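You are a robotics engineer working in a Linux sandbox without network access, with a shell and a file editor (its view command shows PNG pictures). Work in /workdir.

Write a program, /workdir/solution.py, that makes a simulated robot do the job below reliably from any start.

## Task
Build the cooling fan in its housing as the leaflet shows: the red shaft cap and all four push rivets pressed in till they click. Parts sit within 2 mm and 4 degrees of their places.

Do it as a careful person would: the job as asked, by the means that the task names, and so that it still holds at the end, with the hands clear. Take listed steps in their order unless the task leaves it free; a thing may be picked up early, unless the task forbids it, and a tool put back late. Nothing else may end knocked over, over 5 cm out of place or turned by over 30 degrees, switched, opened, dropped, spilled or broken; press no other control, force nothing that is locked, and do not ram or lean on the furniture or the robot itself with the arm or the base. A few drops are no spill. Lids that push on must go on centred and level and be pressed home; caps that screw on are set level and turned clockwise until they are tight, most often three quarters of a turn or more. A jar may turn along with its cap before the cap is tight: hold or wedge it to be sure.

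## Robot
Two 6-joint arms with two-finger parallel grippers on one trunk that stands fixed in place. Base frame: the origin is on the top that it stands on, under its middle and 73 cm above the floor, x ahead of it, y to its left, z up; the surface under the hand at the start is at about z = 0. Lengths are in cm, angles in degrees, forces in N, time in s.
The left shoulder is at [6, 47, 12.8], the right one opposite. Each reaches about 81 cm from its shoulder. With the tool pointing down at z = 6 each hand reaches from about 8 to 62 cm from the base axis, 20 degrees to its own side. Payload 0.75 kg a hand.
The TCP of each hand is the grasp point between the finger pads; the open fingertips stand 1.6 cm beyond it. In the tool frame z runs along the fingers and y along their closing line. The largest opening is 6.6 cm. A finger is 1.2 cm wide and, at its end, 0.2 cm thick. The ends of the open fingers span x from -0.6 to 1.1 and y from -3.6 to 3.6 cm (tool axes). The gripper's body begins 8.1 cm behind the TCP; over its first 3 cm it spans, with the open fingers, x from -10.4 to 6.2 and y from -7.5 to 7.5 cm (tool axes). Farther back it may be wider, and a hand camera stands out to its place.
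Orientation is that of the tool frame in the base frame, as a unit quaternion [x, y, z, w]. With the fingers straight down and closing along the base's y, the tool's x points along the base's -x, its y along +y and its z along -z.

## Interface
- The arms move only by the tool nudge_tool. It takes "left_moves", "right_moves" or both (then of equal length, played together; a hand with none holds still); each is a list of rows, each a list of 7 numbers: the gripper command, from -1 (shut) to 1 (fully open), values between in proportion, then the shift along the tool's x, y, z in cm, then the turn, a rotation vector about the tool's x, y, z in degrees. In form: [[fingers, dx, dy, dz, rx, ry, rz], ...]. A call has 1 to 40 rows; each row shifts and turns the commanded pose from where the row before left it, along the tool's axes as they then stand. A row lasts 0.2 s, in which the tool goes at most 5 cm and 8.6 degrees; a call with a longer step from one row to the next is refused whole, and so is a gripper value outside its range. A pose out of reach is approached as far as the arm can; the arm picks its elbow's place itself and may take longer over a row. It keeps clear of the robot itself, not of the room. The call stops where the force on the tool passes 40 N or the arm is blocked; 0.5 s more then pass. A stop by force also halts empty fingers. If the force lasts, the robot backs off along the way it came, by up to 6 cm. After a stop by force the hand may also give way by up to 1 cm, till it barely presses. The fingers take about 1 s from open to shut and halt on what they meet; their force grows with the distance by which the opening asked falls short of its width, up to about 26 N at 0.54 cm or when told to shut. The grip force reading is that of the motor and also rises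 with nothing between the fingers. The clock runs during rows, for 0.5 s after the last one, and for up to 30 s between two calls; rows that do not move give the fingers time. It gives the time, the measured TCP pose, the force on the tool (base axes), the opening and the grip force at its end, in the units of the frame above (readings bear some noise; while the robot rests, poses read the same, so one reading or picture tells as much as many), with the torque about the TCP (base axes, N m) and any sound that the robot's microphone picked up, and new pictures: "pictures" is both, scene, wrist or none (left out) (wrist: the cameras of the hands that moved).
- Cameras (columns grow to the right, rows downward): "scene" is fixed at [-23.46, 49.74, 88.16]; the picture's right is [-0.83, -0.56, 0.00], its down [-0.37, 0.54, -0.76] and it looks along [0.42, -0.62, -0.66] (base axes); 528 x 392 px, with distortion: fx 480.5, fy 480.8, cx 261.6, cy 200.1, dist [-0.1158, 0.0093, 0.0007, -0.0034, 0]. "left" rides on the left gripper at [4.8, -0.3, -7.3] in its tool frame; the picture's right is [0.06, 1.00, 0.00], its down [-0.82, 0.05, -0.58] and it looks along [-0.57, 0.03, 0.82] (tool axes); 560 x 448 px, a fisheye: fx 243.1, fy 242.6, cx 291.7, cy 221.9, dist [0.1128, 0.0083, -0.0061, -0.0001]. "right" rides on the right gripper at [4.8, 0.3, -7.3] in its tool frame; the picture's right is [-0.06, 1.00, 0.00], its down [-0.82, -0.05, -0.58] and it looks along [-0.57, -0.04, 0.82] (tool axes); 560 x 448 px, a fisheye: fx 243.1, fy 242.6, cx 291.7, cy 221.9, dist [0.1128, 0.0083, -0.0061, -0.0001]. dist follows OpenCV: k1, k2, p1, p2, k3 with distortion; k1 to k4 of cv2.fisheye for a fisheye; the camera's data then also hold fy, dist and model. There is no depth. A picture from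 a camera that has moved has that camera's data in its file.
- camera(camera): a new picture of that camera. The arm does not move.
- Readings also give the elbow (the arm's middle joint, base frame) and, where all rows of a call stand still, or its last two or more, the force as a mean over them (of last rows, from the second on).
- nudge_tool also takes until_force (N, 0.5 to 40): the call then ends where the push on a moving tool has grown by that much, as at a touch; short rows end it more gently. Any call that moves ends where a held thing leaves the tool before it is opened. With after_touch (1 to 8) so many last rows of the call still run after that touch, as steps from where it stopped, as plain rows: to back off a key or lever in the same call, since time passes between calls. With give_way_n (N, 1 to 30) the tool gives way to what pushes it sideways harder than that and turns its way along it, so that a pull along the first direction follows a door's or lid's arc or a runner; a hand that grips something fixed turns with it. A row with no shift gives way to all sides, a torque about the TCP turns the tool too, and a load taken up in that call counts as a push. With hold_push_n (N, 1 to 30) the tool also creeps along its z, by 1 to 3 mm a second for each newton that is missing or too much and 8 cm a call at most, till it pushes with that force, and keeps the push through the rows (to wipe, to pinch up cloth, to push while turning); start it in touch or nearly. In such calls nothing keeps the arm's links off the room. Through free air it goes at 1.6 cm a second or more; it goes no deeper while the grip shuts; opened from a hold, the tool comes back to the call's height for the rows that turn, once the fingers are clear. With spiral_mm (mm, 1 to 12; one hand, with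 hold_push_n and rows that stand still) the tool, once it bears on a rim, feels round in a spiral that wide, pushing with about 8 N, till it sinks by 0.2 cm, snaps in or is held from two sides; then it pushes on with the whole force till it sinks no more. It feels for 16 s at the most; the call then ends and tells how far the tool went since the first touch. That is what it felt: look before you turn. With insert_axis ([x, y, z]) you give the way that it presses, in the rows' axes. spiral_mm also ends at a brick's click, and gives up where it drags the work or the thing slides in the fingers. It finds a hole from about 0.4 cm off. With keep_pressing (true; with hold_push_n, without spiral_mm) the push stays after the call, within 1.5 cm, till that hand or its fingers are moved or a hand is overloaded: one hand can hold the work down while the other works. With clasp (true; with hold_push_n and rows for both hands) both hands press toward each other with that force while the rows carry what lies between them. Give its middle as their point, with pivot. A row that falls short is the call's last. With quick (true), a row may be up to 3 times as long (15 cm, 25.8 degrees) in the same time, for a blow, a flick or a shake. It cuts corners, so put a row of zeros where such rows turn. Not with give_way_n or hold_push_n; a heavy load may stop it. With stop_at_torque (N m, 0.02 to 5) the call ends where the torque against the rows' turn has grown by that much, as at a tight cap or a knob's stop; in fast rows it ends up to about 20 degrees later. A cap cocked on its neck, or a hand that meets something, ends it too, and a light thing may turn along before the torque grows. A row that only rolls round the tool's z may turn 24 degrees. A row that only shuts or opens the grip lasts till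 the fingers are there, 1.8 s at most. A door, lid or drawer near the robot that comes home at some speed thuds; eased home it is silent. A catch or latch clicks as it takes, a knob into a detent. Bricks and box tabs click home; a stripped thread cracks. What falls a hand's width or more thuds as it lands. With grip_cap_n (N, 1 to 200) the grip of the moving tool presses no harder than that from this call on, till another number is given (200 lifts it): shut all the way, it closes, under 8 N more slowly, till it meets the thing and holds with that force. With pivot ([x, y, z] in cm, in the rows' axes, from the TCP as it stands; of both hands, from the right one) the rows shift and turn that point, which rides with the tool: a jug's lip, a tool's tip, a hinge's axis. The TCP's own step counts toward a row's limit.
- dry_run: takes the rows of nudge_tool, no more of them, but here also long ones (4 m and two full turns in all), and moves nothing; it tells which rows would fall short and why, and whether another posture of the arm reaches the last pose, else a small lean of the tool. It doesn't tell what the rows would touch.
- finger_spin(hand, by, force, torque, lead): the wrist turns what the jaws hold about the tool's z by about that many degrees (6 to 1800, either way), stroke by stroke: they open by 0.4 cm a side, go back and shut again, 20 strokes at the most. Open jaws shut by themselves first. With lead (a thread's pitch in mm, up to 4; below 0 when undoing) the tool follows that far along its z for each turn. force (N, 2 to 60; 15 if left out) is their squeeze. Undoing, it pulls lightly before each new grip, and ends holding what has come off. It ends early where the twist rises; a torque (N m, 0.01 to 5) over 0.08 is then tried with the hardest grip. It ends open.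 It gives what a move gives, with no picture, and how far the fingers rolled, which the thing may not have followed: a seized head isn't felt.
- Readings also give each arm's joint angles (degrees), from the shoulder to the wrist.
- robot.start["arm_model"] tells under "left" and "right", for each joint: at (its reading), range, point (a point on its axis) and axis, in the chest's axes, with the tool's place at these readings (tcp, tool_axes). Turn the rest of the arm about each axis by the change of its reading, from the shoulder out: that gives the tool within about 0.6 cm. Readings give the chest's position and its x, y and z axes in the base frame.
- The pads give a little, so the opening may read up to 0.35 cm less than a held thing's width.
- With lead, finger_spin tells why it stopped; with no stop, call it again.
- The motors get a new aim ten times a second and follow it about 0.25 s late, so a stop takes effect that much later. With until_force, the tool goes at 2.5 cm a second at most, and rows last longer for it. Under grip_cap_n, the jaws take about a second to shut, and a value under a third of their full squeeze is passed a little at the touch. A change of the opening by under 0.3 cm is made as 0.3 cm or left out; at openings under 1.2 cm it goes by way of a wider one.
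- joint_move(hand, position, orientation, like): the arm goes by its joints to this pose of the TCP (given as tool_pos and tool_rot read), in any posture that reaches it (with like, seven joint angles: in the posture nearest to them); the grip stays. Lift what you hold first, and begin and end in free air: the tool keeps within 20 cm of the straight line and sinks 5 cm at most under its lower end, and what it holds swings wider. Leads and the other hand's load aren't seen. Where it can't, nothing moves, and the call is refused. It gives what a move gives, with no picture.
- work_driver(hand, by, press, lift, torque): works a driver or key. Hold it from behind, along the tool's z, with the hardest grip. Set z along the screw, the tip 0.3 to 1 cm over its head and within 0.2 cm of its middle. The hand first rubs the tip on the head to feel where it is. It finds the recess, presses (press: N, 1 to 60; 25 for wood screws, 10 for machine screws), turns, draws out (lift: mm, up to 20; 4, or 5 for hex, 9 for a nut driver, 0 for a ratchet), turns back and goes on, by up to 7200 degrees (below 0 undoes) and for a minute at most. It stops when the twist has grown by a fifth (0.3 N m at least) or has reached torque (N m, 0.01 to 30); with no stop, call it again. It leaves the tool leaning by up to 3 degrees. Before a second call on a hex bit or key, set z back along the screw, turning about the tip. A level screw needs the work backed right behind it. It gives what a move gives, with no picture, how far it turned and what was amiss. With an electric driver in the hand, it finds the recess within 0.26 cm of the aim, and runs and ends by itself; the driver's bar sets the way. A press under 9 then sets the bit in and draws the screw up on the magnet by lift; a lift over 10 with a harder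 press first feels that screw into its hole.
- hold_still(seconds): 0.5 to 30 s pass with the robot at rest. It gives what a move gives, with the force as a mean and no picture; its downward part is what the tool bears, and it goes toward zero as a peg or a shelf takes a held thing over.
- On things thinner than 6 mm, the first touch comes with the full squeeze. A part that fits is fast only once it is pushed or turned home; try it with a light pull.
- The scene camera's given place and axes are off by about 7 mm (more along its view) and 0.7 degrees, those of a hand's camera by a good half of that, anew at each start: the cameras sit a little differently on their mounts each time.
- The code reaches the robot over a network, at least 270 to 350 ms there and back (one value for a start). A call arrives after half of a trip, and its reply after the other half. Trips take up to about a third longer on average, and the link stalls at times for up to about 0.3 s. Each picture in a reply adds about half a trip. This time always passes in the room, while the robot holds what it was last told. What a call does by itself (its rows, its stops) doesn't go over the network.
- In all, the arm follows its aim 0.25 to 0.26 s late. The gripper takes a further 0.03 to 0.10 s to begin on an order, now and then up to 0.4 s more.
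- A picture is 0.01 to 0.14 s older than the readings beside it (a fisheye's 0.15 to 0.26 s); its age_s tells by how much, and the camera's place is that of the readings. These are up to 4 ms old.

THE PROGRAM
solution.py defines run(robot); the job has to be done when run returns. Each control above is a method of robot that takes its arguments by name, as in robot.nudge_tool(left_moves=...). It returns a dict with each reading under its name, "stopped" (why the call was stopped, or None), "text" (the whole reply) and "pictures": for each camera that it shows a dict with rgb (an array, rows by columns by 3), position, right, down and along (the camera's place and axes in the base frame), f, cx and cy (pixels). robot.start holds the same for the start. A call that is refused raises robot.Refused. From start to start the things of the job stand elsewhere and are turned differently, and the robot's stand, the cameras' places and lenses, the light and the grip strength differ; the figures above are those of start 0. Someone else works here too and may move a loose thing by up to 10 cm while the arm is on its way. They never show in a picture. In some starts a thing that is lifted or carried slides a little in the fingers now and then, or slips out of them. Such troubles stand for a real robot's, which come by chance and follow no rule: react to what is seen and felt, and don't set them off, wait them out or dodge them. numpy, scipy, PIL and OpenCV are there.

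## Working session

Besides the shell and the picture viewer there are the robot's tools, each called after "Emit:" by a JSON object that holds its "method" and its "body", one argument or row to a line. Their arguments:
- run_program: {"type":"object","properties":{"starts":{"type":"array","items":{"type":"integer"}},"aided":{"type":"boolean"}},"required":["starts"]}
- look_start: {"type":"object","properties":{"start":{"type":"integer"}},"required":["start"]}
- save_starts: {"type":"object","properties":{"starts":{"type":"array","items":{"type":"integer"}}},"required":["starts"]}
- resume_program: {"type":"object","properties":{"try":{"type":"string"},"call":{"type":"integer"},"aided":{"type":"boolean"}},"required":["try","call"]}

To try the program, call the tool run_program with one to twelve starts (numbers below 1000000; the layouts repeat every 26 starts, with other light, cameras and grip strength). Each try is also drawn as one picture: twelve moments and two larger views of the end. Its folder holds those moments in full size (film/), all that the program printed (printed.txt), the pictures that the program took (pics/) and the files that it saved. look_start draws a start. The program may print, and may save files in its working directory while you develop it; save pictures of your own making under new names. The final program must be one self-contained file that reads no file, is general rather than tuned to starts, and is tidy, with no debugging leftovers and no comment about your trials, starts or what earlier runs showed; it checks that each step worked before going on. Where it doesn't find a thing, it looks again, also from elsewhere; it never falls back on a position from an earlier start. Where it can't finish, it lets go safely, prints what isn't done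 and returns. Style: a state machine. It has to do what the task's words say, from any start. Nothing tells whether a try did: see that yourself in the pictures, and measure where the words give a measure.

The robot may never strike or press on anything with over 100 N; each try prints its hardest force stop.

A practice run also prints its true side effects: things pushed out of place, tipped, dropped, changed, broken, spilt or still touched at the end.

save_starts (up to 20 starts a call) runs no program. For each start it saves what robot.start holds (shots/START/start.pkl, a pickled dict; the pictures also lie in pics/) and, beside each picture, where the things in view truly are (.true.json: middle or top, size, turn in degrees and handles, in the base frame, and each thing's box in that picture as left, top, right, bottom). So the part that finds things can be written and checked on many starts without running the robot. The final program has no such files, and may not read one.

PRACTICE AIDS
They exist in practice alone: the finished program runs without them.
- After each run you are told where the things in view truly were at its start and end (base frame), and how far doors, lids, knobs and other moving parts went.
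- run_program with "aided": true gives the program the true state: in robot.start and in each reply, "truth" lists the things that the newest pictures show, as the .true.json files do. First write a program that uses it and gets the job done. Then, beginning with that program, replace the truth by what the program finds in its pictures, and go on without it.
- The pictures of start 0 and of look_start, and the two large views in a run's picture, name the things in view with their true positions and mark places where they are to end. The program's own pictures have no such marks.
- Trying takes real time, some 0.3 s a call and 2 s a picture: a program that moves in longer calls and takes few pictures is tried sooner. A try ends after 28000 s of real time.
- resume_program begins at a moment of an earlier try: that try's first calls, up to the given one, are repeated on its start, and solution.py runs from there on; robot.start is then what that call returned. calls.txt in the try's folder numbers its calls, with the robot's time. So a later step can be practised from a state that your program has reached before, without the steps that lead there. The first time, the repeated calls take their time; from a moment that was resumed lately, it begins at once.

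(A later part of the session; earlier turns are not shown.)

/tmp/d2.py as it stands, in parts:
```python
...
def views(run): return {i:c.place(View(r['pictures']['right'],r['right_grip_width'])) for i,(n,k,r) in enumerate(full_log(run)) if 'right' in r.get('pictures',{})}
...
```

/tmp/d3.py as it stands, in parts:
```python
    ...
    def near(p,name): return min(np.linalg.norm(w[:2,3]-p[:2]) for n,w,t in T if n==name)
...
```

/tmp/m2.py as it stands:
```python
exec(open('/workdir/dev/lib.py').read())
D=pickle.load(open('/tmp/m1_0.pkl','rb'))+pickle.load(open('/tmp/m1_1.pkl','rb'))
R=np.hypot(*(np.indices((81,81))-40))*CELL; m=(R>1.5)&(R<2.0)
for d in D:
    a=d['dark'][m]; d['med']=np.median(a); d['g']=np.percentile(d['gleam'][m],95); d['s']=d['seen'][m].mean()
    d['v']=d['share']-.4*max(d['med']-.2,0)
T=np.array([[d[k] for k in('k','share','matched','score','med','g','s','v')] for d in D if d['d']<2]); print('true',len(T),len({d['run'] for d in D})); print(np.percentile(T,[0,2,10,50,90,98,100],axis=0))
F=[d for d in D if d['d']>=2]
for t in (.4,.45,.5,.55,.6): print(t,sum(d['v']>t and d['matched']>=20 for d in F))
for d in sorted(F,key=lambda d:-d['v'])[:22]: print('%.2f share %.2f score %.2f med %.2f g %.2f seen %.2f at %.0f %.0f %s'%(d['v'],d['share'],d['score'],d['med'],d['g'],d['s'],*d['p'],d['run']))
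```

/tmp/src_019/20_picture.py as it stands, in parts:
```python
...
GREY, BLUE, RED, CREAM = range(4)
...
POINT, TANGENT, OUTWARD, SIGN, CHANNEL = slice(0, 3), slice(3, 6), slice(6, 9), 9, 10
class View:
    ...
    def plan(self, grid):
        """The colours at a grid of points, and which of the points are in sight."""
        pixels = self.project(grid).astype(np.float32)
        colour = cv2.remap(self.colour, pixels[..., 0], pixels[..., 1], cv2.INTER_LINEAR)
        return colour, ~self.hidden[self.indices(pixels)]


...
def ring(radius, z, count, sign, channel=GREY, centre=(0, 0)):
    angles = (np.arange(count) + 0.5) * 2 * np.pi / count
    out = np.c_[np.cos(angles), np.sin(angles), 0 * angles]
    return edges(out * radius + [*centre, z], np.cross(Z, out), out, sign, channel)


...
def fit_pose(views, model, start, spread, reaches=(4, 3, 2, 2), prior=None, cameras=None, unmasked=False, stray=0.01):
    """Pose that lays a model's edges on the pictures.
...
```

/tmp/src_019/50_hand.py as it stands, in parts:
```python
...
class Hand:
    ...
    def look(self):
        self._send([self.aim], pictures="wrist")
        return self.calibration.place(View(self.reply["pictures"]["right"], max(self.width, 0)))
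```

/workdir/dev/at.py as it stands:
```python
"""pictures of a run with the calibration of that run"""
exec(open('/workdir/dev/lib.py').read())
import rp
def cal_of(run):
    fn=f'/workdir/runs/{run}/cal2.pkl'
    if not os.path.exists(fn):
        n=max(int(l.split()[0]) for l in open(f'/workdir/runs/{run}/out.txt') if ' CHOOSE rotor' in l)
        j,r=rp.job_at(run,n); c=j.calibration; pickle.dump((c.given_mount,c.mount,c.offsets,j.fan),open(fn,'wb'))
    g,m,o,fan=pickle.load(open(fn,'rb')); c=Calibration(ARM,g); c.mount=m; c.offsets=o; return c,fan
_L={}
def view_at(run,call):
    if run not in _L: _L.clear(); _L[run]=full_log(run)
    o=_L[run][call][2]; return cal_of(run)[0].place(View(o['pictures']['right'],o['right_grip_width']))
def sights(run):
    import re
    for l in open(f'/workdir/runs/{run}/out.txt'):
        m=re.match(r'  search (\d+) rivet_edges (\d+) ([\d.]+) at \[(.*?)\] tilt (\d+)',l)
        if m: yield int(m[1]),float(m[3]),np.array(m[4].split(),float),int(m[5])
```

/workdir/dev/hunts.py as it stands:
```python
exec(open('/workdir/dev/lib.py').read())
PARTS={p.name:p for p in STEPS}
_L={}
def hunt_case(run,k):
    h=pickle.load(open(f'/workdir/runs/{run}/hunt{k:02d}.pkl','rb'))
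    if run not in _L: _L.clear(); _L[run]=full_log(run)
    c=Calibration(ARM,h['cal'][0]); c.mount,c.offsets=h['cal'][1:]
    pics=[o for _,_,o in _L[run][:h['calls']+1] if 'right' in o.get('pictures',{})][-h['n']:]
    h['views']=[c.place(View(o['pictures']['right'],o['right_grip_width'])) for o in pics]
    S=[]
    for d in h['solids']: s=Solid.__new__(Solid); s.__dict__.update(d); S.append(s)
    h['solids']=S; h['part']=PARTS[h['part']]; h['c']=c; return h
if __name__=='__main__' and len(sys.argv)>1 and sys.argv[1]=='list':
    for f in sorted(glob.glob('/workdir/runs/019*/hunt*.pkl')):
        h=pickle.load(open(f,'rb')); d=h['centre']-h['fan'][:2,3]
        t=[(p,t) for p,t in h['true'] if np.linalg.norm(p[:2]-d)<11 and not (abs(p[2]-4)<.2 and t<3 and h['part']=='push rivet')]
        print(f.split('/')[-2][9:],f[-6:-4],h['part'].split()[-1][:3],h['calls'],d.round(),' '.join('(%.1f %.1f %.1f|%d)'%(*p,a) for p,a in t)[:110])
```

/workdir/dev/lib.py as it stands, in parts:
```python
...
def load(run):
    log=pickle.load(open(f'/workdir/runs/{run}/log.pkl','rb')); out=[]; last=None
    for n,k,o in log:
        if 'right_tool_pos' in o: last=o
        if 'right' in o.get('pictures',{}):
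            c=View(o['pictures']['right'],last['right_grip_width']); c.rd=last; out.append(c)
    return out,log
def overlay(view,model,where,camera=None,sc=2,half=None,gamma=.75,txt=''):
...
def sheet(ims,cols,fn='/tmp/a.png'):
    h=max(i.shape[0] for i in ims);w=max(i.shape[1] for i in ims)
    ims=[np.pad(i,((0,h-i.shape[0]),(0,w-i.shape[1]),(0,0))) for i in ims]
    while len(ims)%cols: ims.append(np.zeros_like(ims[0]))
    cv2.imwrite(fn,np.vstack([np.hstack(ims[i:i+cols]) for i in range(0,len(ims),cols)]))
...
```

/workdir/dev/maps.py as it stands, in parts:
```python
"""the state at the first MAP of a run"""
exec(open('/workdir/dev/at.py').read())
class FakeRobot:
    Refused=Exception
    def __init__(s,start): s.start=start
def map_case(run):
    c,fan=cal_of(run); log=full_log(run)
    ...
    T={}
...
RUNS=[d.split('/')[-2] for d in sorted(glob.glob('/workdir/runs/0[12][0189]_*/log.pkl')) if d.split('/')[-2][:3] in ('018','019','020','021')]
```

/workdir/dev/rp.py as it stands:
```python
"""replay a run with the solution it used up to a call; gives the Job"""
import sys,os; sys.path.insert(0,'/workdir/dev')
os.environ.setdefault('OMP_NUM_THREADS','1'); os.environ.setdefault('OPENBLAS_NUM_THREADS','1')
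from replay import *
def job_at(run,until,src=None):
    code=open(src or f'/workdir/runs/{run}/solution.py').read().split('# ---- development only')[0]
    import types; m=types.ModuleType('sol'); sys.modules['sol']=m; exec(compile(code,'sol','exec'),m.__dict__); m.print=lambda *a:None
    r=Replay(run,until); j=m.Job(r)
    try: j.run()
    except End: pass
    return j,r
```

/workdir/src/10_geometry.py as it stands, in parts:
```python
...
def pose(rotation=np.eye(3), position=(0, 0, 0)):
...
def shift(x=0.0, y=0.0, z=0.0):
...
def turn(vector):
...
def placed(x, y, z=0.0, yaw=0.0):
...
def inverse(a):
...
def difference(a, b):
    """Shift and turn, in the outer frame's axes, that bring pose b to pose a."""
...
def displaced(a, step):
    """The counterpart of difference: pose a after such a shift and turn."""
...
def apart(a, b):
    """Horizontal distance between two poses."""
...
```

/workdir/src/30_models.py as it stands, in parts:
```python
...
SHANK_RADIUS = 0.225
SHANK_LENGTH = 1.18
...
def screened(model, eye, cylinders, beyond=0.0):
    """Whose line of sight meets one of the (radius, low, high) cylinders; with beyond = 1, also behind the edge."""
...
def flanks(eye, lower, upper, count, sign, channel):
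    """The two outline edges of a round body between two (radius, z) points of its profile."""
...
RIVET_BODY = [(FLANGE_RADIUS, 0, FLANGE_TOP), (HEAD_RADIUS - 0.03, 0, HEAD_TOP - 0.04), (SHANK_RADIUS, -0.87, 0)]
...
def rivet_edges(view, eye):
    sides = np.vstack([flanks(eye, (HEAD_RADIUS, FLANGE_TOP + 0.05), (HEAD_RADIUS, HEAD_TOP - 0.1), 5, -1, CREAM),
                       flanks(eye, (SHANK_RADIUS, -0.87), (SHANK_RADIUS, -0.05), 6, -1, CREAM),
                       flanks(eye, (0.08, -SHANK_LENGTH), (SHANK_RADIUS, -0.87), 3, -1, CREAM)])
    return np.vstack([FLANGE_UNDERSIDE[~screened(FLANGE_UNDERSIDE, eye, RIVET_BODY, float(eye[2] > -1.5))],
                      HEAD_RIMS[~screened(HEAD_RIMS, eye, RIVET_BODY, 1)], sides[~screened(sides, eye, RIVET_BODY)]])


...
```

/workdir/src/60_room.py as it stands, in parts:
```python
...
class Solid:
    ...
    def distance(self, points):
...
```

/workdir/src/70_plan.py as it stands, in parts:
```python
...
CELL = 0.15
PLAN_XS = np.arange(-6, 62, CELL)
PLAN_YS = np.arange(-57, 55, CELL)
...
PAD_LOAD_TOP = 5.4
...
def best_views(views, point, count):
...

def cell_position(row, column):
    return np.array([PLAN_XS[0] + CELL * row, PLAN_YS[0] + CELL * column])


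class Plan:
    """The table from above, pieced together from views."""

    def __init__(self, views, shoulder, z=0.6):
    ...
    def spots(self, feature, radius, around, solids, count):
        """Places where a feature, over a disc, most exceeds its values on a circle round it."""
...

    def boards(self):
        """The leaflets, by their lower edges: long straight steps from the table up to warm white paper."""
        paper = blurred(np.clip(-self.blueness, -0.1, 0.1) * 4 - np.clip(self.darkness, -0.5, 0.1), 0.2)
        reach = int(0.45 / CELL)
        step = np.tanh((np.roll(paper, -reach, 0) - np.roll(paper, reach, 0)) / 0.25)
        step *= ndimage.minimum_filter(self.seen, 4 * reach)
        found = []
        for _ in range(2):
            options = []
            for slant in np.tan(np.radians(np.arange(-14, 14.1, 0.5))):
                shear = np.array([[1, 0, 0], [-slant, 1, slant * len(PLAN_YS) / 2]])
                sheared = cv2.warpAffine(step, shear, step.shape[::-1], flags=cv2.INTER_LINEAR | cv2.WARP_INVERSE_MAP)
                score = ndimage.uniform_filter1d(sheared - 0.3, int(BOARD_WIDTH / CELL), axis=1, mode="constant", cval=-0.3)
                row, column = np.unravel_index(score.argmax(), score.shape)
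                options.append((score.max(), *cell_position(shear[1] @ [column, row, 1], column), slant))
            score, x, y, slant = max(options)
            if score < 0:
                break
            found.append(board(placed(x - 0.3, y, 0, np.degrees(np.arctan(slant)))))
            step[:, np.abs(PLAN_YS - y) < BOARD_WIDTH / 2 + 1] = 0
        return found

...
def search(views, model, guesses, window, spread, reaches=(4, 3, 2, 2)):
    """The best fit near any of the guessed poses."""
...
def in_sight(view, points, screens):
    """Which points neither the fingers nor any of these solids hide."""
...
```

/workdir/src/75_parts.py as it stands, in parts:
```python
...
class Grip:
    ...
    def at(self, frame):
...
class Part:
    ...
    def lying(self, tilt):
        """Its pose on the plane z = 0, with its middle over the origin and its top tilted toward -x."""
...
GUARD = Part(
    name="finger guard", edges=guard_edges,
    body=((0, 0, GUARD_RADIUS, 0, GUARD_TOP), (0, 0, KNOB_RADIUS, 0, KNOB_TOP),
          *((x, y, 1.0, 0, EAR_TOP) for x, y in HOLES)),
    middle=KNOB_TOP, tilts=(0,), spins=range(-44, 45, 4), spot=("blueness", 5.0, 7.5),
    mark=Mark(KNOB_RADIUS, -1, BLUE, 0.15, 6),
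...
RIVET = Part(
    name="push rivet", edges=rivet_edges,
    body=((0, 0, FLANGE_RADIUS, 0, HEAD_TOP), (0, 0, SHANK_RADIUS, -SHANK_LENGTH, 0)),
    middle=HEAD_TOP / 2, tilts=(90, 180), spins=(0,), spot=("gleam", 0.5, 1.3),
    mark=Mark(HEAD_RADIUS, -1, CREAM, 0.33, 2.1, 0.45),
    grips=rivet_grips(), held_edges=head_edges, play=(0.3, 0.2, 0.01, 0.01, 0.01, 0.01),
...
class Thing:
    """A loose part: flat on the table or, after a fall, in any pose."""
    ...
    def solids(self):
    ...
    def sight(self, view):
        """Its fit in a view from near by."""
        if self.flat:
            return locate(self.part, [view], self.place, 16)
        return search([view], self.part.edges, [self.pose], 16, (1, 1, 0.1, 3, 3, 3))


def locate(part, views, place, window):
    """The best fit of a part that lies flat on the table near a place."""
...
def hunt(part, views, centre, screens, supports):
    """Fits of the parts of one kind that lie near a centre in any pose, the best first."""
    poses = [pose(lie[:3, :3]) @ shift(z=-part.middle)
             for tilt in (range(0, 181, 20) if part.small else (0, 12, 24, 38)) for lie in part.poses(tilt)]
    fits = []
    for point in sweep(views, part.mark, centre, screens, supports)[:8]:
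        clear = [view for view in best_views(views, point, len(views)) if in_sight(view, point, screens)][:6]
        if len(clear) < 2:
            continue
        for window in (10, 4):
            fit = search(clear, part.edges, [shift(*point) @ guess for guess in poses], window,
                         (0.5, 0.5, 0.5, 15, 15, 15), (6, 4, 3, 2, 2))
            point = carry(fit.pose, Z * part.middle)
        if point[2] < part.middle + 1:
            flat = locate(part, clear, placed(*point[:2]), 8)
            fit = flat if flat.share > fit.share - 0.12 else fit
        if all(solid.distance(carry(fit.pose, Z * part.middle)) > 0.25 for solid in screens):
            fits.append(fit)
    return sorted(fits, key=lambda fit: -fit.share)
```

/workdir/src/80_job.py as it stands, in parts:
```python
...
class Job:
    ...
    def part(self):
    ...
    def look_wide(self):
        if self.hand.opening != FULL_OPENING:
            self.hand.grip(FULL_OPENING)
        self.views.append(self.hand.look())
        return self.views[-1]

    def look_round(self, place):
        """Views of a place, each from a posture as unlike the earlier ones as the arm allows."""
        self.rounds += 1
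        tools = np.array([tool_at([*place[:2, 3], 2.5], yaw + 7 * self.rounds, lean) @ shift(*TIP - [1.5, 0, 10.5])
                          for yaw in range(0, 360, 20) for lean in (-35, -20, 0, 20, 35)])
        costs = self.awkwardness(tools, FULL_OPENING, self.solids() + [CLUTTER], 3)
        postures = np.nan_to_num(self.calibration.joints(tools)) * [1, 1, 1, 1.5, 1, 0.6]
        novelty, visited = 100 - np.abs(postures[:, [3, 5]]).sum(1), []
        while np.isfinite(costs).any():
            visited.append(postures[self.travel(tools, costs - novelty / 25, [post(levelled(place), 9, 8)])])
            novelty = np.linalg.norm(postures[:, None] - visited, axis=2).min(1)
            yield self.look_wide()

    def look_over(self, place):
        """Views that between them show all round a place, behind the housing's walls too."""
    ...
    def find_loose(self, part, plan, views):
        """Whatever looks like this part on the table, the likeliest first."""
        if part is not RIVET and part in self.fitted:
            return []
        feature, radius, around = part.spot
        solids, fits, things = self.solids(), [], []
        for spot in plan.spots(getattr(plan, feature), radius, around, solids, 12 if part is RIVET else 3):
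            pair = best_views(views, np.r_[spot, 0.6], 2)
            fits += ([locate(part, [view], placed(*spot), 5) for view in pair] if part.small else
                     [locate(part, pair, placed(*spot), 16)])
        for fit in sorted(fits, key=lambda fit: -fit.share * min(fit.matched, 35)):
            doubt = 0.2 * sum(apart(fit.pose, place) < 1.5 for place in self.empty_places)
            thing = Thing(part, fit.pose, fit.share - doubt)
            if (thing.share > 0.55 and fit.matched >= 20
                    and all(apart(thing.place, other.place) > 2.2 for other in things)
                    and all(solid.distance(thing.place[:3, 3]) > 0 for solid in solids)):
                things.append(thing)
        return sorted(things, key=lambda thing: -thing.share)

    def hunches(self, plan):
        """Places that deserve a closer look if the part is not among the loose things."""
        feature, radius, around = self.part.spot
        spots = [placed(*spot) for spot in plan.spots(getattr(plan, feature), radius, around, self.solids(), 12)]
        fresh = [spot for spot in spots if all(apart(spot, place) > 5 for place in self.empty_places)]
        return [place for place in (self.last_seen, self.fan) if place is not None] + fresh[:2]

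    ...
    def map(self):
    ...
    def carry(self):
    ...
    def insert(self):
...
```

```bash
cd /workdir; cat >> /tmp/m2.py <<'EOF'
print('----')
ok=[d for d in D if d['matched']>=20]
def rep(name,f):
    t=np.sort([f(d) for d in ok if d['d']<2]); n=np.sort([f(d) for d in ok if d['d']>=2])[::-1]
    print(name,'true low',t[:6],'false high',n[:8],'n>.45/.5/.55',[(n>x).sum() for x in(.45,.5,.55)])
rep('share',lambda d:d['share'])
rep('v',lambda d:d['v'])
for k in (1,2,3):
    rep('shade+score%d'%k,lambda d:d['v']-k*max(.18-d['score'],0))
    rep('shade+prom%d'%k,lambda d:d['v']-k*max(.14-d['score']+d['g'],0))
    rep('prom%d'%k,lambda d:d['share']-k*max(.14-d['score']+d['g'],0))
    rep('shade+prom+seen%d'%k,lambda d:d['v']-k*max(.14-d['score']+d['g'],0)-.4*(1-d['s']))
EOF
python /tmp/m2.py | sed -n '/----/,$p'
```

```text
----
share true low [0.46 0.53 0.67 0.69 0.71 0.71] false high [0.79 0.76 0.76 0.76 0.74 0.74 0.73 0.72] n>.45/.5/.55 [np.int64(176), np.int64(139), np.int64(104)]
v true low [0.46 0.53 0.67 0.69 0.71 0.71] false high [0.76 0.7  0.69 0.69 0.68 0.65 0.65 0.64] n>.45/.5/.55 [np.int64(100), np.int64(59), np.int64(39)]
shade+score1 true low [0.39 0.53 0.62 0.69 0.71 0.71] false high [0.67 0.67 0.64 0.61 0.6  0.6  0.59 0.59] n>.45/.5/.55 [np.int64(69), np.int64(36), np.int64(15)]
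shade+prom1 true low [0.29 0.53 0.62 0.69 0.71 0.71] false high [0.7  0.61 0.61 0.58 0.58 0.58 0.55 0.54] n>.45/.5/.55 [np.int64(35), np.int64(18), np.int64(7)]
prom1 true low [0.29 0.53 0.62 0.69 0.71 0.71] false high [0.76 0.7  0.67 0.66 0.66 0.65 0.64 0.63] n>.45/.5/.55 [np.int64(77), np.int64(47), np.int64(27)]
shade+prom+seen1 true low [0.29 0.53 0.62 0.69 0.71 0.71] false high [0.58 0.58 0.54 0.54 0.54 0.52 0.49 0.49] n>.45/.5/.55 [np.int64(14), np.int64(6), np.int64(2)]
shade+score2 true low [0.33 0.53 0.57 0.69 0.7  0.7 ] false high [0.64 0.59 0.59 0.58 0.58 0.58 0.56 0.54] n>.45/.5/.55 [np.int64(43), np.int64(16), np.int64(7)]
shade+prom2 true low [0.12 0.53 0.56 0.69 0.71 0.71] false high [0.63 0.58 0.57 0.54 0.53 0.5  0.49 0.48] n>.45/.5/.55 [np.int64(16), np.int64(6), np.int64(3)]
prom2 true low [0.12 0.53 0.56 0.69 0.71 0.71] false high [0.76 0.66 0.64 0.63 0.6  0.59 0.58 0.57] n>.45/.5/.55 [np.int64(35), np.int64(21), np.int64(11)]
shade+prom+seen2 true low [0.12 0.53 0.56 0.69 0.71 0.71] false high [0.5  0.47 0.47 0.46 0.46 0.45 0.45 0.43] n>.45/.5/.55 [np.int64(5), np.int64(1), np.int64(0)]
shade+score3 true low [0.27 0.51 0.53 0.69 0.69 0.69] false high [0.62 0.59 0.58 0.56 0.54 0.52 0.51 0.5 ] n>.45/.5/.55 [np.int64(29), np.int64(8), np.int64(4)]
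shade+prom3 true low [-0.05  0.51  0.53  0.67  0.68  0.69] false high [0.58 0.57 0.54 0.53 0.47 0.47 0.46 0.46] n>.45/.5/.55 [np.int64(8), np.int64(4), np.int64(2)]
prom3 true low [-0.05  0.51  0.53  0.67  0.68  0.69] false high [0.76 0.66 0.6  0.6  0.59 0.58 0.57 0.53] n>.45/.5/.55 [np.int64(18), np.int64(9), np.int64(7)]
shade+prom+seen3 true low [-0.05  0.51  0.53  0.67  0.68  0.69] false high [0.47 0.46 0.45 0.43 0.42 0.42 0.41 0.4 ] n>.45/.5/.55 [np.int64(2), np.int64(0), np.int64(0)]
```

```bash
cd /workdir; python - <<'EOF'
import re
p='src/70_plan.py'; s=open(p).read()
s=s.replace('''def cell_position(row, column):
    return np.array([PLAN_XS[0] + CELL * row, PLAN_YS[0] + CELL * column])
''','''def cell_position(row, column):
    return np.array([PLAN_XS[0] + CELL * row, PLAN_YS[0] + CELL * column])


def values_at(image, positions):
    return ndimage.map_coordinates(image, ((positions - cell_position(0, 0)) / CELL).T, order=0, mode="nearest")
''')
s=s.replace('''    def boards(self):
''','''    def doubt(self, spot):
        """How unlike a bright speck on the bare table a spot looks."""
        inside, around = (ring(radius, 0, 60, 0, centre=spot)[:, :2] for radius in (0.3, 1.75))
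        prominence = values_at(self.gleam, inside).mean() - np.percentile(values_at(self.gleam, around), 95)
        shade = np.median(values_at(self.darkness, around))
        return max(0.14 - prominence, 0) + 0.4 * (max(shade - 0.2, 0) + 1 - values_at(self.seen, around).mean())

    def boards(self):
''')
open(p,'w').write(s)
p='src/80_job.py'; s=open(p).read()
old=s[s.index('        solids, fits, things = self.solids(), [], []'):s.index('    def hunches')]
new='''        solids, finds, things = self.solids(), [], []
        for spot in plan.spots(getattr(plan, feature), radius, around, solids, 12 if part is RIVET else 3):
            pair, place = best_views(views, np.r_[spot, 0.6], 2), placed(*spot)
            fits = [locate(part, [view], place, 5) for view in pair] if part.small else [locate(part, pair, place, 16)]
            doubt = 0.2 * sum(apart(place, empty) < 1.5 for empty in self.empty_places)
            doubt += plan.doubt(spot) if part is RIVET else 0
            finds += [(fit, Thing(part, fit.pose, fit.share - doubt)) for fit in fits]
        for fit, thing in sorted(finds, key=lambda find: -find[1].share * min(find[0].matched, 35)):
            if (thing.share > 0.5 and fit.matched >= 20
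                    and all(apart(thing.place, other.place) > 2.2 for other in things)
                    and all(solid.distance(thing.place[:3, 3]) > 0 for solid in solids)):
                things.append(thing)
        return sorted(things, key=lambda thing: -thing.share)

'''
s=s.replace(old,new)
# views are kept only where they are mapped
s=s.replace('''        self.views.append(self.hand.look())
        return self.views[-1]
''','''        return self.hand.look()
''')
s=s.replace('''lean)
            self.look_wide()
        found''','''lean)
            self.views.append(self.look_wide())
        found''')
s=s.replace('''            novelty = np.linalg.norm(postures[:, None] - visited, axis=2).min(1)
            yield self.look_wide()
''','''            novelty = np.linalg.norm(postures[:, None] - visited, axis=2).min(1)
            self.views.append(self.look_wide())
            yield self.views[-1]
''')
open(p,'w').write(s)
p='src/75_parts.py'; s=open(p).read()
s=s.replace('''        if self.flat:
            return locate(self.part, [view], self.place, 16)
        return search([view], self.part.edges, [self.pose], 16, (1, 1, 0.1, 3, 3, 3))
''','''        if not self.flat:
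            return search([view], self.part.edges, [self.pose], 16, (1, 1, 0.1, 3, 3, 3))
        rough = locate(self.part, [view], self.place, 16)
        fine = locate(self.part, [view], Thing(self.part, rough.pose).place, 5)
        return max(rough, fine, key=lambda fit: fit.merit)
''')
open(p,'w').write(s)
EOF
cat > /tmp/m3.py <<'EOF'
exec(open('/workdir/dev/maps.py').read())
for run in RUNS[int(sys.argv[1])::2]:
    try: j=map_case(run)
    except Exception as e: continue
    j.map(); L=[]
    for t in j.loose:
        d=min([np.linalg.norm(q[:2]-t.place[:2,3]) for n,q in j.true if n.endswith(t.part.name.split()[-1])]+[99])
        L.append('%s%.2f'%(t.part.name.split()[-1][0],t.share)+('' if d<2 else '(F %.0f %.0f)'%(*t.place[:2,3],)))
    print(run,*L,flush=True)
EOF
(timeout 560 python /tmp/m3.py 0 > /tmp/m1_0.txt 2>&1 &  timeout 560 python /tmp/m3.py 1 > /tmp/m1_1.txt 2>&1; wait); cat /tmp/m1_?.txt
```

```text
018_start1 r0.93 g0.90 c0.75 c0.55(F 21 -0) c0.52(F 62 -0) r0.90 r0.87 r0.85 r0.81 r0.58(F -5 -2)
018_start22 r0.91 g0.88 c0.97 r0.88 r0.88 r0.87 r0.79
018_start40 r0.91 g0.81 c0.91 c0.55(F 20 5) r0.93 r0.80 r0.77 r0.61
020_start0 r0.91 g0.89 c0.76 r0.90 r0.89 r0.81 r0.80 r0.59(F 61 -55)
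020_start2 r0.90 g0.84 c0.73 r0.84 r0.84 r0.76 r0.73
020_start5 r0.93 g0.87 c0.84 r0.82 r0.80 r0.80 r0.72
021_start33 r0.91 g0.89 c1.00 r0.95 r0.91 r0.90 r0.85
021_start35 r0.91 g0.91 c0.76 r0.94 r0.93 r0.92 r0.74
021_start41 r0.91 g0.87 c0.60 c0.55(F 16 5) r0.93 r0.82 r0.75 r0.53
021_start44 r0.91 g0.90 c0.91 r0.92 r0.78 r0.74 r0.72
021_start47 r0.93 g0.89 c0.89 r0.98 r0.81 r0.78 r0.75
021_start51 r0.93 g0.89 c0.94 r0.89 r0.89 r0.83 r0.76
018_start11 r0.91 g0.88 c0.68 r0.93 r0.84 r0.84 r0.71 r0.60(F 53 -49)
018_start24 r0.93 g0.90 c1.00 r0.97 r0.91 r0.80 r0.78
018_start42 r0.89 g0.83 c0.57 r0.85 r0.83 r0.75 r0.71
019_start9 r0.95 g0.88 c0.76 c0.52(F 21 5) r0.93 r0.93 r0.86 r0.81
020_start13 r0.92 g0.78 c1.00 r0.86 r0.84 r0.73 r0.72 r0.55(F -5 -3) r0.51(F 33 5)
020_start3 r0.92 g0.88 c0.63 c0.51(F 15 -0) r0.98 r0.89 r0.88 r0.77
020_start9 r0.95 g0.87 c0.76 r0.96 r0.91 r0.88 r0.79
021_start34 r0.88 g0.87 c1.00 r0.95 r0.93 r0.86 r0.82
021_start36 r0.90 g0.87 c0.80 r0.95 r0.90 r0.84 r0.83
021_start43 r0.91 g0.82 c0.67 r0.77 r0.76 r0.74 r0.69
021_start46 r0.88 g0.83 c0.84 r0.89 r0.88 r0.82 r0.82
021_start49 r0.90 g0.85 c1.00 r0.90 r0.88 r0.86 r0.82
```

```bash
cd /workdir; cat > /tmp/h1.py <<'EOF'
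exec(open('/workdir/dev/hunts.py').read())
h=hunt_case('019_start13',6); S=h['solids']
screens=[s for s in S if s.bore or s.top==0 or s.top==PAD_LOAD_TOP]; supports=[s for s in S if s.top!=0]
fits=hunt(h['part'],h['views'],h['centre'],screens,supports); f=fits[0]; p=carry(f.pose,Z*RIVET.middle)
print(p-h['fan'][:3,3],h['true'])
clear=[v for v in best_views(h['views'],p,7) if in_sight(v,p,screens)][:6]
g=locate(RIVET,clear,placed(*p[:2]),8); print(f.share,g.share,g.pose[:3,2:].T)
ims=[overlay(v,rivet_edges,q.pose,sc=4,half=24) for q in (f,g) for v in clear]
sheet(ims,len(clear))
EOF
python /tmp/h1.py
```

```text
[-15.74   9.52   2.02] [(array([-4.78,  9.41,  1.1 ]), 180), (array([7.21, 3.78, 0.7 ]), 90), (array([-16.27,  10.64,   0.7 ]), 90), (array([5.41, 5.09, 4.  ]), 0)]
0.6952380952380952 0.5689655172413793 [[-0.57 -0.82  0.  ]
 [26.17  3.91  0.67]]
```

View /tmp/a.png

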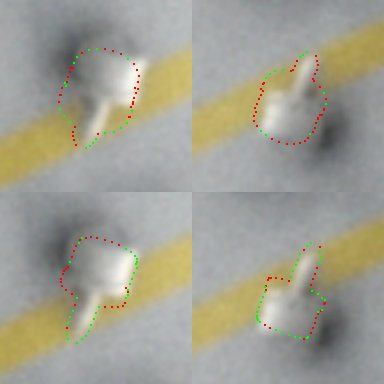

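```bash
cd /workdir; python - <<'EOF'
p='src/75_parts.py'; s=open(p).read()
old=s[s.index('        for window in (10, 4):'):s.index('        if all(solid.distance(carry(fit.pose, Z * part.middle)) > 0.25')]
new='''        middle = point
        for window in (10, 4):
            fit = search(clear, part.edges, [shift(*middle) @ guess for guess in poses], window,
                         (0.5, 0.5, 0.5, 15, 15, 15), (6, 4, 3, 2, 2))
            middle = carry(fit.pose, Z * part.middle)
        propped = any(solid.distance(carry(fit.pose, part.outline)).min() < 0.4 for solid in supports)
        if middle[2] < part.middle + 1 or not propped:
            flat = max((locate(part, clear, placed(*near[:2]), 8) for near in (point, middle)), key=lambda fit: fit.merit)
            fit = fit if propped and fit.share > flat.share + 0.12 else flat
'''
s=s.replace(old,new); open(p,'w').write(s)
EOF
for r in runs/0{19,20,21}_*; do n=$(ls $r/hunt*.pkl 2>/dev/null| wc -l); [ -f $r/log.pkl ] && echo -n "$(basename $r):$n "; done; echo
(timeout 570 python dev/sw2.py 019s13:1,2,4,6,10,12 020s0:0,1,2,3 020s2:0,1,2 > /tmp/m1_0.txt 2>&1 & timeout 570 python dev/sw2.py 019s3:0,1,2,3,4,5,6,7 020s5:0,1,2 020s9:0,1,2 > /tmp/m1_1.txt 2>&1; wait); cat /tmp/m1_?.txt
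```

```text
019_start0:22 019_start13:28 019_start2:25 019_start3:11 019_start5:3 019_start9:20 020_start0:4 020_start13:14 020_start2:2 020_start3:3 020_start5:2 020_start9:4 021_start33:0 021_start34:1 021_start35:2 021_start36:1 021_start41:0 021_start43:1 021_start44:0 021_start46:0 021_start47:2 021_start49:1 021_start51:0 
019s13 1 cap 5s 0.83/186 z0.4 t0 *0
019s13 2 cap 5s 0.75/291 z0.4 t179 *180
019s13 4 ard 65s 0.85/1332 z4.3 t18 *19
019s13 6 vet 18s 0.64/95 z4.6 t11 *0 | 0.60/70 z0.7 t89 *90 | 0.57/186 z0.5 t179 *180 | 0.49/124 z4.2 t131
019s13 10 vet 20s 0.73/90 z5.5 t10 | 0.72/212 z4.8 t2 *0 | 0.67/127 z0.7 t90 *90 | 0.56/144 z0.7 t89 *180
019s13 12 vet 17s 0.77/221 z4.8 t1 *0 | 0.71/164 z4.7 t2 *0 | 0.55/216 z0.6 t179 *180 | 0.54/214 z0.6 t179 *180
020s0 0 cap 5s 0.61/164 z4.3 t59 *26
020s0 1 vet 19s 0.92/264 z5.0 t1 *0 | 0.51/190 z4.3 t153 | 0.50/122 z4.2 t106 | 0.49/78 z5.9 t139
020s0 2 vet 20s 0.89/332 z0.7 t89 *90 | 0.59/199 z4.5 t165 *0 | 0.55/156 z4.0 t39 | 0.46/102 z5.8 t101
020s0 3 vet 7s 0.83/268 z0.6 t89 *90
020s2 0 vet 17s 0.89/249 z5.0 t1 *0 | 0.82/204 z4.6 t6 *0 | 0.78/253 z0.7 t90 *90
020s2 1 vet 17s 0.88/254 z4.9 t1 *0 | 0.78/220 z4.6 t1 *0 | 0.52/103 z6.0 t105
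Traceback (most recent call last):
  File "/workdir/dev/sw2.py", line 5, in <module>
    h=hunt_case(r.replace('s','_start'),int(k)); S=h['solids']; t0=time.time()
  File "<string>", line 5, in hunt_case
FileNotFoundError: [Errno 2] No such file or directory: '/workdir/runs/020_start2/hunt02.pkl'
019s3 0 tor 25s 0.80/774 z6.1 t2 *3
019s3 1 cap 6s 0.91/244 z0.3 t0 *0
019s3 2 cap 5s 0.70/187 z3.8 t71 *0
019s3 3 cap 5s 0.98/262 z3.9 t0 *0
019s3 4 ard 58s 0.82/1261 z6.4 t0 *0
019s3 5 vet 21s 0.52/113 z4.2 t40 | 0.49/130 z1.9 t166 | 0.48/142 z0.7 t89
019s3 6 vet 14s 0.80/154 z0.7 t90 *90 | 0.48/99 z4.7 t38 | 0.48/94 z4.8 t29 | 0.47/97 z4.5 t123
019s3 7 vet 19s 0.89/303 z4.9 t73 | 0.51/148 z0.7 t90 | 0.50/134 z4.8 t60 | 0.49/166 z2.4 t159
020s5 0 tor 27s 0.61/589 z5.9 t14 *14
020s5 1 vet 19s 0.88/254 z5.2 t0 *0 | 0.74/237 z4.6 t3 *0 | 0.66/86 z4.7 t59 *0 | 0.48/172 z4.0 t50
Traceback (most recent call last):
  File "/workdir/dev/sw2.py", line 5, in <module>
    h=hunt_case(r.replace('s','_start'),int(k)); S=h['solids']; t0=time.time()
  File "<string>", line 5, in hunt_case
FileNotFoundError: [Errno 2] No such file or directory: '/workdir/runs/020_start5/hunt02.pkl'
```

```bash
cd /workdir; cat > /tmp/h1.py <<'EOF'
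exec(open('/workdir/dev/hunts.py').read())
ims=[]
for k in (6,10,12):
    h=hunt_case('019_start13',k); S=h['solids']
    screens=[s for s in S if s.bore or s.top==0 or s.top==PAD_LOAD_TOP]
    p=[u for u,t in h['true'] if t==180][0]+h['fan'][:3,3]
    clear=[v for v in best_views(h['views'],p,7) if in_sight(v,p,screens)][:6]
    g=search(clear,rivet_edges,[placed(*p[:2])@RIVET.lying(180)],14,(1,1,.12,.7,.7,12)); print(k,g.share,g.pose[:3,3])
    fs=[fit_pose([v],rivet_edges,g.pose,(1,1,.12,.7,.7,12)) for v in clear]
    ims+=[overlay(v,rivet_edges,f.pose,sc=4,half=22,txt='%.2f'%f.share) for v,f in zip(clear,fs)]+[np.zeros((176,176,3),np.uint8)]*(6-len(clear))
sheet(ims,6)
EOF
python /tmp/h1.py
```

```text
6 0.5705521472392638 [37.69  2.45  0.96]
10 0.49363057324840764 [37.78  2.42  1.07]
12 0.5408163265306123 [37.67  2.46  1.02]
```

View /tmp/a.png

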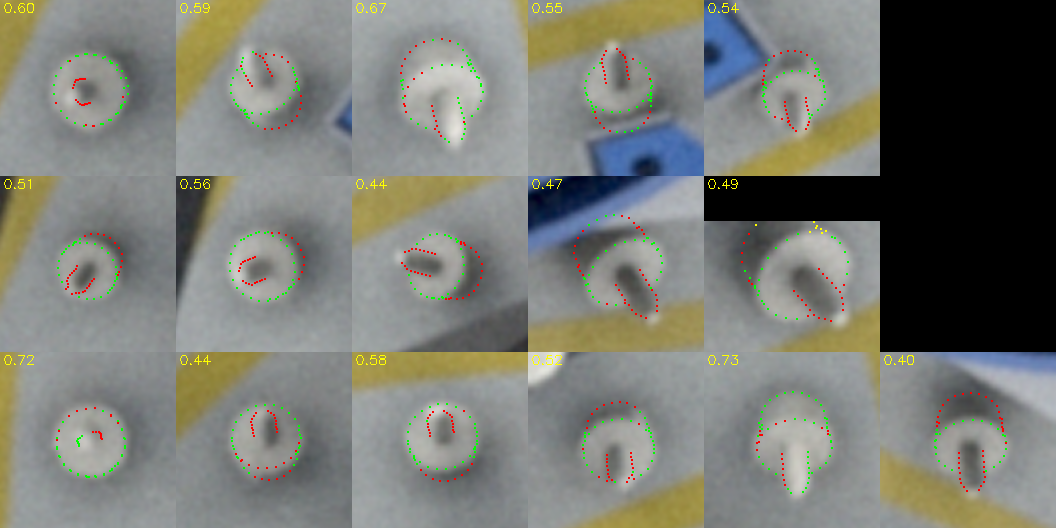

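```bash
cd /workdir; python - <<'EOF'
p='src/30_models.py'; s=open(p).read()
s=s.replace('''                       flanks(eye, (0.08, -SHANK_LENGTH), (SHANK_RADIUS, -0.87), 3, -1, CREAM)])
''','''                       flanks(eye, (0.08, -SHANK_LENGTH), (SHANK_RADIUS, -0.87), 3, -1, CREAM)])
    sides[screened(sides, eye, RIVET_BODY[:1], 1), SIGN] = 0        # against the flange, the shank may look darker
''')
open(p,'w').write(s)
EOF
python /tmp/h1.py
(timeout 570 python dev/sw2.py 019s13:6,10,12 019s3:5,6,7 020s0:1,2 > /tmp/m1_0.txt 2>&1 & timeout 570 python /tmp/m3.py 1 > /tmp/m1_1.txt 2>&1; wait); cat /tmp/m1_?.txt
```

```text
6 0.6861538461538461 [37.72  2.42  0.97]
10 0.6185897435897436 [37.78  2.44  1.03]
12 0.6469072164948454 [37.68  2.44  1.  ]
019s13 6 vet 20s 0.68/223 z0.5 t179 *180 | 0.62/100 z4.6 t3 *0 | 0.60/70 z0.7 t89 *90 | 0.54/76 z4.4 t68
019s13 10 vet 22s 0.73/213 z4.7 t6 *0 | 0.73/90 z5.5 t10 | 0.67/127 z0.7 t90 *90 | 0.61/193 z0.6 t179 *180
019s13 12 vet 18s 0.77/221 z4.8 t1 *0 | 0.72/167 z4.7 t2 *0 | 0.63/248 z0.6 t179 *180 | 0.63/248 z0.6 t179 *180
019s3 5 vet 22s 0.52/111 z4.2 t40 | 0.48/142 z0.7 t89 | 0.48/131 z2.0 t167 | 0.47/102 z4.5 t150
019s3 6 vet 13s 0.80/154 z0.7 t90 *90 | 0.49/98 z5.2 t111 | 0.48/99 z4.1 t104
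019s3 7 vet 19s 0.89/303 z4.9 t73 | 0.55/177 z2.4 t158 | 0.53/157 z0.7 t90 | 0.50/133 z4.8 t61
020s0 1 vet 19s 0.92/265 z5.0 t1 *0 | 0.57/95 z5.7 t132 | 0.55/140 z4.7 t157 | 0.50/184 z4.3 t160
020s0 2 vet 20s 0.89/332 z0.7 t89 *90 | 0.59/201 z4.5 t165 *0 | 0.56/132 z5.9 t138 | 0.53/160 z4.0 t28
018_start11 r0.91 g0.88 c0.68 r0.93 r0.84 r0.84 r0.71 r0.60(F 53 -49)
018_start24 r0.93 g0.90 c1.00 r0.97 r0.91 r0.80 r0.78
018_start42 r0.89 g0.83 c0.57 r0.85 r0.83 r0.75 r0.71
019_start9 r0.95 g0.88 c0.76 c0.52(F 21 5) r0.93 r0.93 r0.86 r0.81
020_start13 r0.92 g0.78 c1.00 r0.86 r0.84 r0.72 r0.67 r0.54(F -5 -3) r0.51(F 33 5)
020_start3 r0.92 g0.88 c0.63 c0.51(F 15 -0) r0.98 r0.89 r0.88 r0.77
020_start9 r0.95 g0.87 c0.76 r0.96 r0.91 r0.88 r0.79
021_start34 r0.88 g0.87 c1.00 r0.95 r0.93 r0.84 r0.82
021_start36 r0.90 g0.87 c0.80 r0.95 r0.90 r0.84 r0.83
021_start43 r0.91 g0.82 c0.67 r0.77 r0.76 r0.74 r0.69
021_start46 r0.88 g0.83 c0.84 r0.89 r0.88 r0.82 r0.82
021_start49 r0.90 g0.85 c1.00 r0.90 r0.88 r0.86 r0.82
```

```bash
cd /workdir; awk '/GRASP finger guard/{c++} c==1' runs/021_start35/out.txt | head -48 | cut -c1-170; cat src/50_hand.py | sed -n 1,143p
```

```text
143 GRASP finger guard t=278
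  settled 1 [ 0.02 -0.03 -0.1 ] [-0.06 -0.3   0.27]
  settled 1 [0.03 0.04 0.01] [0.01 0.04 0.02]
  grip 148 3.2 26.4
  held 150 ['122 0.67', '122 0.67'] [-0.06  0.03 -0.14  0.56  0.39  0.08] w 3.2
   T finger guard 25.7 -32.3 4.5 -176.0 1 [3.1, 6.0]
150 CARRY finger guard t=288
  go 152 [ 50.  32.  66.   4.  74. 140.] cost -0.34/-0.34 miss [-0.23 -0.25  0.33]
   T finger guard 38.9 -4.6 8.5 92.0 0 [7.1, 9.9]
152 ALIGN finger guard t=294
  held 153 ['89 0.48', '91 0.49'] [ 0.14 -0.02  0.06 -0.52 -0.35  0.73] w 3.17
  fit_fan 153 23 1.00 [-0.04  0.04 -0.01 -0.05 -0.   -0.09]
  settled 6 [ 0.01 -0.    0.11] [ 0.15  0.27 -0.58]
  held 160 ['85 0.46', '85 0.46'] [-0.    0.    0.    0.03  0.04 -0.11] w 3.17
  fit_fan 160 19 1.00 [-0.01  0.03  0.   -0.03  0.   -0.11]
  settled 1 [ 0.01  0.01 -0.04] [ 0.27  0.19 -0.3 ]
   T finger guard 39.3 -0.5 6.2 92.0 0 [4.8, 7.6]
161 INSERT finger guard t=307
  lower 162 0.90 [-0.    0.06  0.98] [1.3, 1.2, 2.1]
  lower 163 0.60 [-0.01  0.04  0.79] [1.4, 1.8, 1.3]
  lower 164 0.30 [-0.02 -0.    0.35] [-1.3, -0.5, 0.6]
  lower 165 0.00 [0.01 0.04 0.23] [5.6, 6.9, 5.2]
  lower 166 -0.30 [0.07 0.14 0.24] [4.1, 3.0, 10.6]
   T finger guard 39.4 -0.3 5.2 93.0 0 [3.8, 6.5]
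166 RELEASE finger guard t=314
168 CHECK finger guard t=318
  fit_fan 169 41 0.68 [ 0.   -0.04  0.02 -0.02 -0.    0.13]
  search 169 guard_edges 59 0.27 at [39.31 -0.32  3.49] d [ 0.27  0.06 -0.02 -0.89  3.16 -0.8 ]
169 SEEK finger guard t=320
  fan False False
  hunt 192 lead [0. 0.] cpu 61
    fit 1387 0.91 [0.09 0.23 6.44] tilt 0 
    true [0.1 0.3 5.2] 0
192 CHOOSE finger guard t=379
192 APPROACH finger guard t=379
  go 195 [ 52.  36.  61.   7.  68. -29.] cost 0.70/0.70 miss [-0.05  0.11  0.04]
  search 196 guard_edges 200 0.85 at [39.16 -0.16  3.72] tilt 0 d [ 0.03  0.01 -0.03] 
196 APPROACH finger guard t=414
  go 198 [ 52.  36.  62.   7.  68. -29.] cost 0.66/0.66 miss [-0.05  0.12 -0.1 ]


# ---------------------------------------------------------------------------
# Moving the right hand
# ---------------------------------------------------------------------------

FRICTION_PLAY = np.array([0.27, 0.63, 0.52, 0.15, 0.15, 0.25])     # degrees that a joint trails its aim
SAG_AT_REST = np.array([0.0, 0.3, -0.62, 0.0, 0.0, 0.0])
SAG_PER_LEVER = np.array([0.0, 0.027, 0.0, 0.06, 0.03, 0.0])       # degrees for each cm of the hand's lever
JOINT_STIFFNESS = np.array([43.0, 265.0, 227.0, 10.4, 37.1, 10.4])  # N m / rad
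HAND_MASS_CENTRE = np.array([0.0, 0.0, -12.0])
MAX_ROWS = 40


class Trouble(Exception):
    """A step cannot go on as planned."""


def read_pose(reply):
    return pose(Rotation.from_quat(reply["right_tool_rot"]).as_matrix(), reply["right_tool_pos"])


class Hand:
    """Takes the hand to true poses, allowing for the joints' friction, sag and reading errors."""

    def __init__(self, robot):
        start = robot.start
        self.robot = robot
        self.arm = Arm(start["chest position"]
                       + np.array(start["arm_model"]["right"]["point"][1]) @ np.array(start["chest axes"]))
        camera = View(start["pictures"]["right"], FULL_OPENING).read_pose
        self.calibration = Calibration(self.arm, inverse(read_pose(start)) @ camera)
        self.opening = FULL_OPENING
        self.extra_trail = np.zeros((2, 6))
        self.clicks = 0
        self._note(start)
        self.aim = self.joints

    def _note(self, reply):
        self.reply = reply
        self.joints = self.arm.joints(read_pose(reply))
        self.width = reply["right_grip_width"]
        self.support = reply["right_ft_force"][2]
        self.clicks += any(sound in reply["text"] for sound in ("snap", "click"))

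    @property
    def tool(self):
        return self.calibration.tool(self.joints)

    def _trail(self, joints, sense):
        """By how much the aims must lead joints that turn in this sense (-1 to 1 each)."""
        lever = np.degrees(self.arm.jacobian(joints, HAND_MASS_CENTRE)[2])
        learnt = self.extra_trail[0] * (1 - sense) / 2 + self.extra_trail[1] * (1 + sense) / 2
        return SAG_AT_REST + SAG_PER_LEVER * lever + FRICTION_PLAY * sense + learnt

    def _rows(self, aims):
        tools = [self.arm.tool(aim) for aim in (self.aim, *aims)]
        steps = [inverse(before) @ after for before, after in zip(tools, tools[1:])]
        fingers = float(np.clip(2 * self.opening / FULL_OPENING - 1, -1, 1))
        return [[fingers, *step[:3, 3].tolist(), *rotation_vector(step[:3, :3]).tolist()] for step in steps]

    def _subdivided(self, start, path, pace):
        """The path in steps of at most pace cm and 2 * pace degrees."""
        steps = []
        for before, after in zip((start, *path), path):
            rate = self.arm.jacobian((before + after) / 2) @ (after - before)
            count = int(max(np.linalg.norm(rate[:3]), np.linalg.norm(rate[3:]) / 2,
                            np.abs(after - before).max() / 3) / pace) + 1
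            steps.extend(np.linspace(before, after, count + 1)[1:])
        return np.array(steps)

    def _send(self, aims, pictures="none", **options):
        aims = self._subdivided(self.aim, aims, 3.6)
        for first in range(0, len(aims), MAX_ROWS):
            part = aims[first:first + MAX_ROWS]
            self._note(self.robot.nudge_tool(right_moves=self._rows(part), pictures=pictures, **options))
            self.aim = part[-1]
            if self.reply["stopped"] or "short by" in self.reply["text"]:
                self.aim = self.joints
                raise Trouble(self.reply["stopped"] or "a move fell short")

    def take_aim(self):
        """Tell the arm, in free air, an aim that is known in the base frame; rows only shift that aim."""
        aim = self.joints + self._trail(self.joints, np.zeros(6))
        tool = self.arm.tool(aim)
        self._note(self.robot.joint_move(hand="right", position=tool[:3, 3].tolist(),
                                         orientation=Rotation.from_matrix(tool[:3, :3]).as_quat().tolist()))
        self.aim = aim

    def _aims(self, path, pace):
        path = self._subdivided(self.joints, path, pace)
        senses = np.clip(np.diff(path, axis=0, prepend=[self.joints]) / 0.04, -1, 1)
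        return np.array([joints + self._trail(joints, sense) for joints, sense in zip(path, senses)]), senses[-1]

    def can_follow(self, path):
        """Whether the robot lets the arm go along this path of joint readings."""
        aims = self._aims(path, 3.0)[0]
        sample = aims[np.unique(np.linspace(0, len(aims) - 1, MAX_ROWS).round().astype(int))]
        return "fall short" not in self.robot.dry_run(right_moves=self._rows(sample))["text"]

    def follow(self, path, pace=3.0, free=True):
        """Go along a path of joint readings; a move through free air refines the friction estimate."""
        aims, sense = self._aims(path, pace)
        self._send([*aims, aims[-1]])
        if free:
            miss = np.clip(path[-1] - self.joints, -0.5, 0.5)
            self.extra_trail += miss * np.array([0.4 - 0.2 * sense, 0.4 + 0.2 * sense]) * np.abs(sense)
            self.extra_trail = np.clip(self.extra_trail, -0.6, 0.6)

    def line(self, start, target):
        """Joint readings along the straight line between two true poses."""
        step = difference(target, start)
        count = int(np.linalg.norm(step[:3]) / 1.5 + np.linalg.norm(step[3:]) / 5) + 1
        path = self.calibration.joints(np.array([displaced(start, step * (k + 1) / count) for k in range(count)]))
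        if np.isnan(path).any():
            raise Trouble("a pose is out of reach")
        return path

    def glide(self, target, pace=1.0, free=True):
        self.follow(self.line(self.tool, target), pace, free)

    def settle(self, target, point=TIP, aside=0.06, upright=0.15, tries=6):
        """Correct the pose until a point that rides with the tool is where the target puts it."""
        for _ in range(tries):
            miss = carry(target, point) - carry(self.tool, point)
            askew = np.linalg.norm(difference(target, self.tool)[3:]) > 0.8
            if not askew and np.linalg.norm(miss[:2]) < aside and abs(miss[2]) < upright:
                break
            self.glide(target if askew else shift(*miss * [1, 1, abs(miss[2]) > upright / 2]) @ self.tool)

    def bear(self, start, force, point):
        """Add a downward force (N) at a point to the aim start, with nothing sideways."""
        torques = -force * np.degrees(self.arm.jacobian(self.joints, point)[2]) / 100
        aim = start + np.degrees(torques / JOINT_STIFFNESS)
        self._send([*np.linspace(self.aim, aim, 5)[1:], aim])

    def grip(self, opening):
        self.opening = opening
        self._send([self.aim] * 2)

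    def look(self):
        self._send([self.aim], pictures="wrist")
        return self.calibration.place(View(self.reply["pictures"]["right"], max(self.width, 0)))
```

```bash
cd /workdir; cat > /tmp/g1.py <<'EOF'
import sys; sys.path.insert(0,'/workdir/dev')
exec(open('/workdir/dev/lib.py').read())
import rp
j,r=rp.job_at('021_start35',152); log=r.log
c=j.calibration; held=j.held; pickle.dump((held,c.given_mount,c.mount,c.offsets),open('/tmp/g1.pkl','wb'))
EOF
python /tmp/g1.py; cat > /tmp/g2.py <<'EOF'
exec(open('/workdir/dev/at.py').read())
held,g,m,o=pickle.load(open('/tmp/g1.pkl','rb')); ims=[]
for call in (150,153,160):
    v=view_at('021_start35',call)
    axes=shift(*held[:3,3])@turn(Y*np.degrees(np.arctan2(held[0,2],held[2,2]))); cam,exp=inverse(axes)@m,inverse(axes)@held
    starts=[exp]+[displaced(exp,np.array(d,float)) for d in ([.2,0,0,0,0,0],[-.2,0,0,0,0,0],[0,0,.2,0,0,0],[0,0,-.2,0,0,0],[0,0,0,0,3,0],[0,0,0,0,-3,0],[0,0,0,0,0,2],[0,0,0,0,0,-2])]
    fs=[fit_pose([v],guard_edges,s,GUARD.play,(4,3,2,2),exp,[cam]) for s in starts]
    for f in fs: print(call,f.matched,'%.2f'%f.share,difference(f.pose,exp))
    f=max(fs,key=lambda f:f.matched)
    ims.append(overlay(v,guard_edges,f.pose,cam,sc=2,half=170))
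sheet(ims[:2],2)
EOF
python /tmp/g2.py
```

```text
150 123 0.68 [ 0.    0.    0.   -0.03 -0.    0.  ]
150 120 0.66 [ 0.    0.    0.    0.01  0.02 -0.  ]
150 123 0.68 [ 0.    0.   -0.   -0.04 -0.01 -0.  ]
150 120 0.66 [ 0.   -0.    0.    0.06  0.03 -0.  ]
150 122 0.67 [ 0.    0.   -0.   -0.04 -0.01 -0.  ]
150 121 0.67 [ 0.   -0.    0.    0.11  0.05 -0.  ]
150 122 0.67 [ 0.    0.   -0.   -0.04 -0.01 -0.  ]
150 120 0.66 [ 0.   -0.    0.    0.01  0.    0.  ]
150 84 0.46 [-0.01  0.   -0.01 -0.19 -0.27 -2.17]
153 89 0.48 [-0.15 -0.02 -0.04  0.49 -0.2  -0.61]
153 26 0.15 [ 0.26  0.01  0.12  1.05 -1.71 -0.24]
153 88 0.47 [-0.15 -0.02 -0.04  0.39 -0.4  -0.83]
153 89 0.48 [-0.15 -0.02 -0.03  0.35 -0.14 -0.25]
153 90 0.48 [-0.15 -0.02 -0.04  0.46 -0.28 -0.74]
153 58 0.32 [-0.03 -0.04  0.01  0.75  2.17  0.57]
153 89 0.48 [-0.15 -0.02 -0.04  0.4  -0.39 -0.83]
153 131 0.72 [-0.15 -0.03 -0.03  0.65 -0.09  4.48]
153 90 0.48 [-0.15 -0.   -0.04 -0.39 -0.31 -1.47]
160 87 0.46 [-0.15 -0.01 -0.04  0.28 -0.21 -0.64]
160 29 0.17 [ 0.26 -0.05  0.05  1.23 -1.29 -0.33]
160 83 0.44 [-0.15 -0.02 -0.04  0.36 -0.27 -0.66]
160 82 0.45 [-0.14 -0.01 -0.03  0.15  0.16 -0.14]
160 88 0.47 [-0.15 -0.01 -0.04  0.27 -0.22 -0.65]
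160 87 0.47 [-0.14 -0.01 -0.04  0.23 -0.08 -0.54]
160 87 0.47 [-0.15 -0.01 -0.04  0.25 -0.23 -0.66]
160 132 0.73 [-0.15 -0.02 -0.03  0.52 -0.02  4.55]
160 94 0.51 [-0.15 -0.01 -0.04  0.27 -0.27 -1.91]
```

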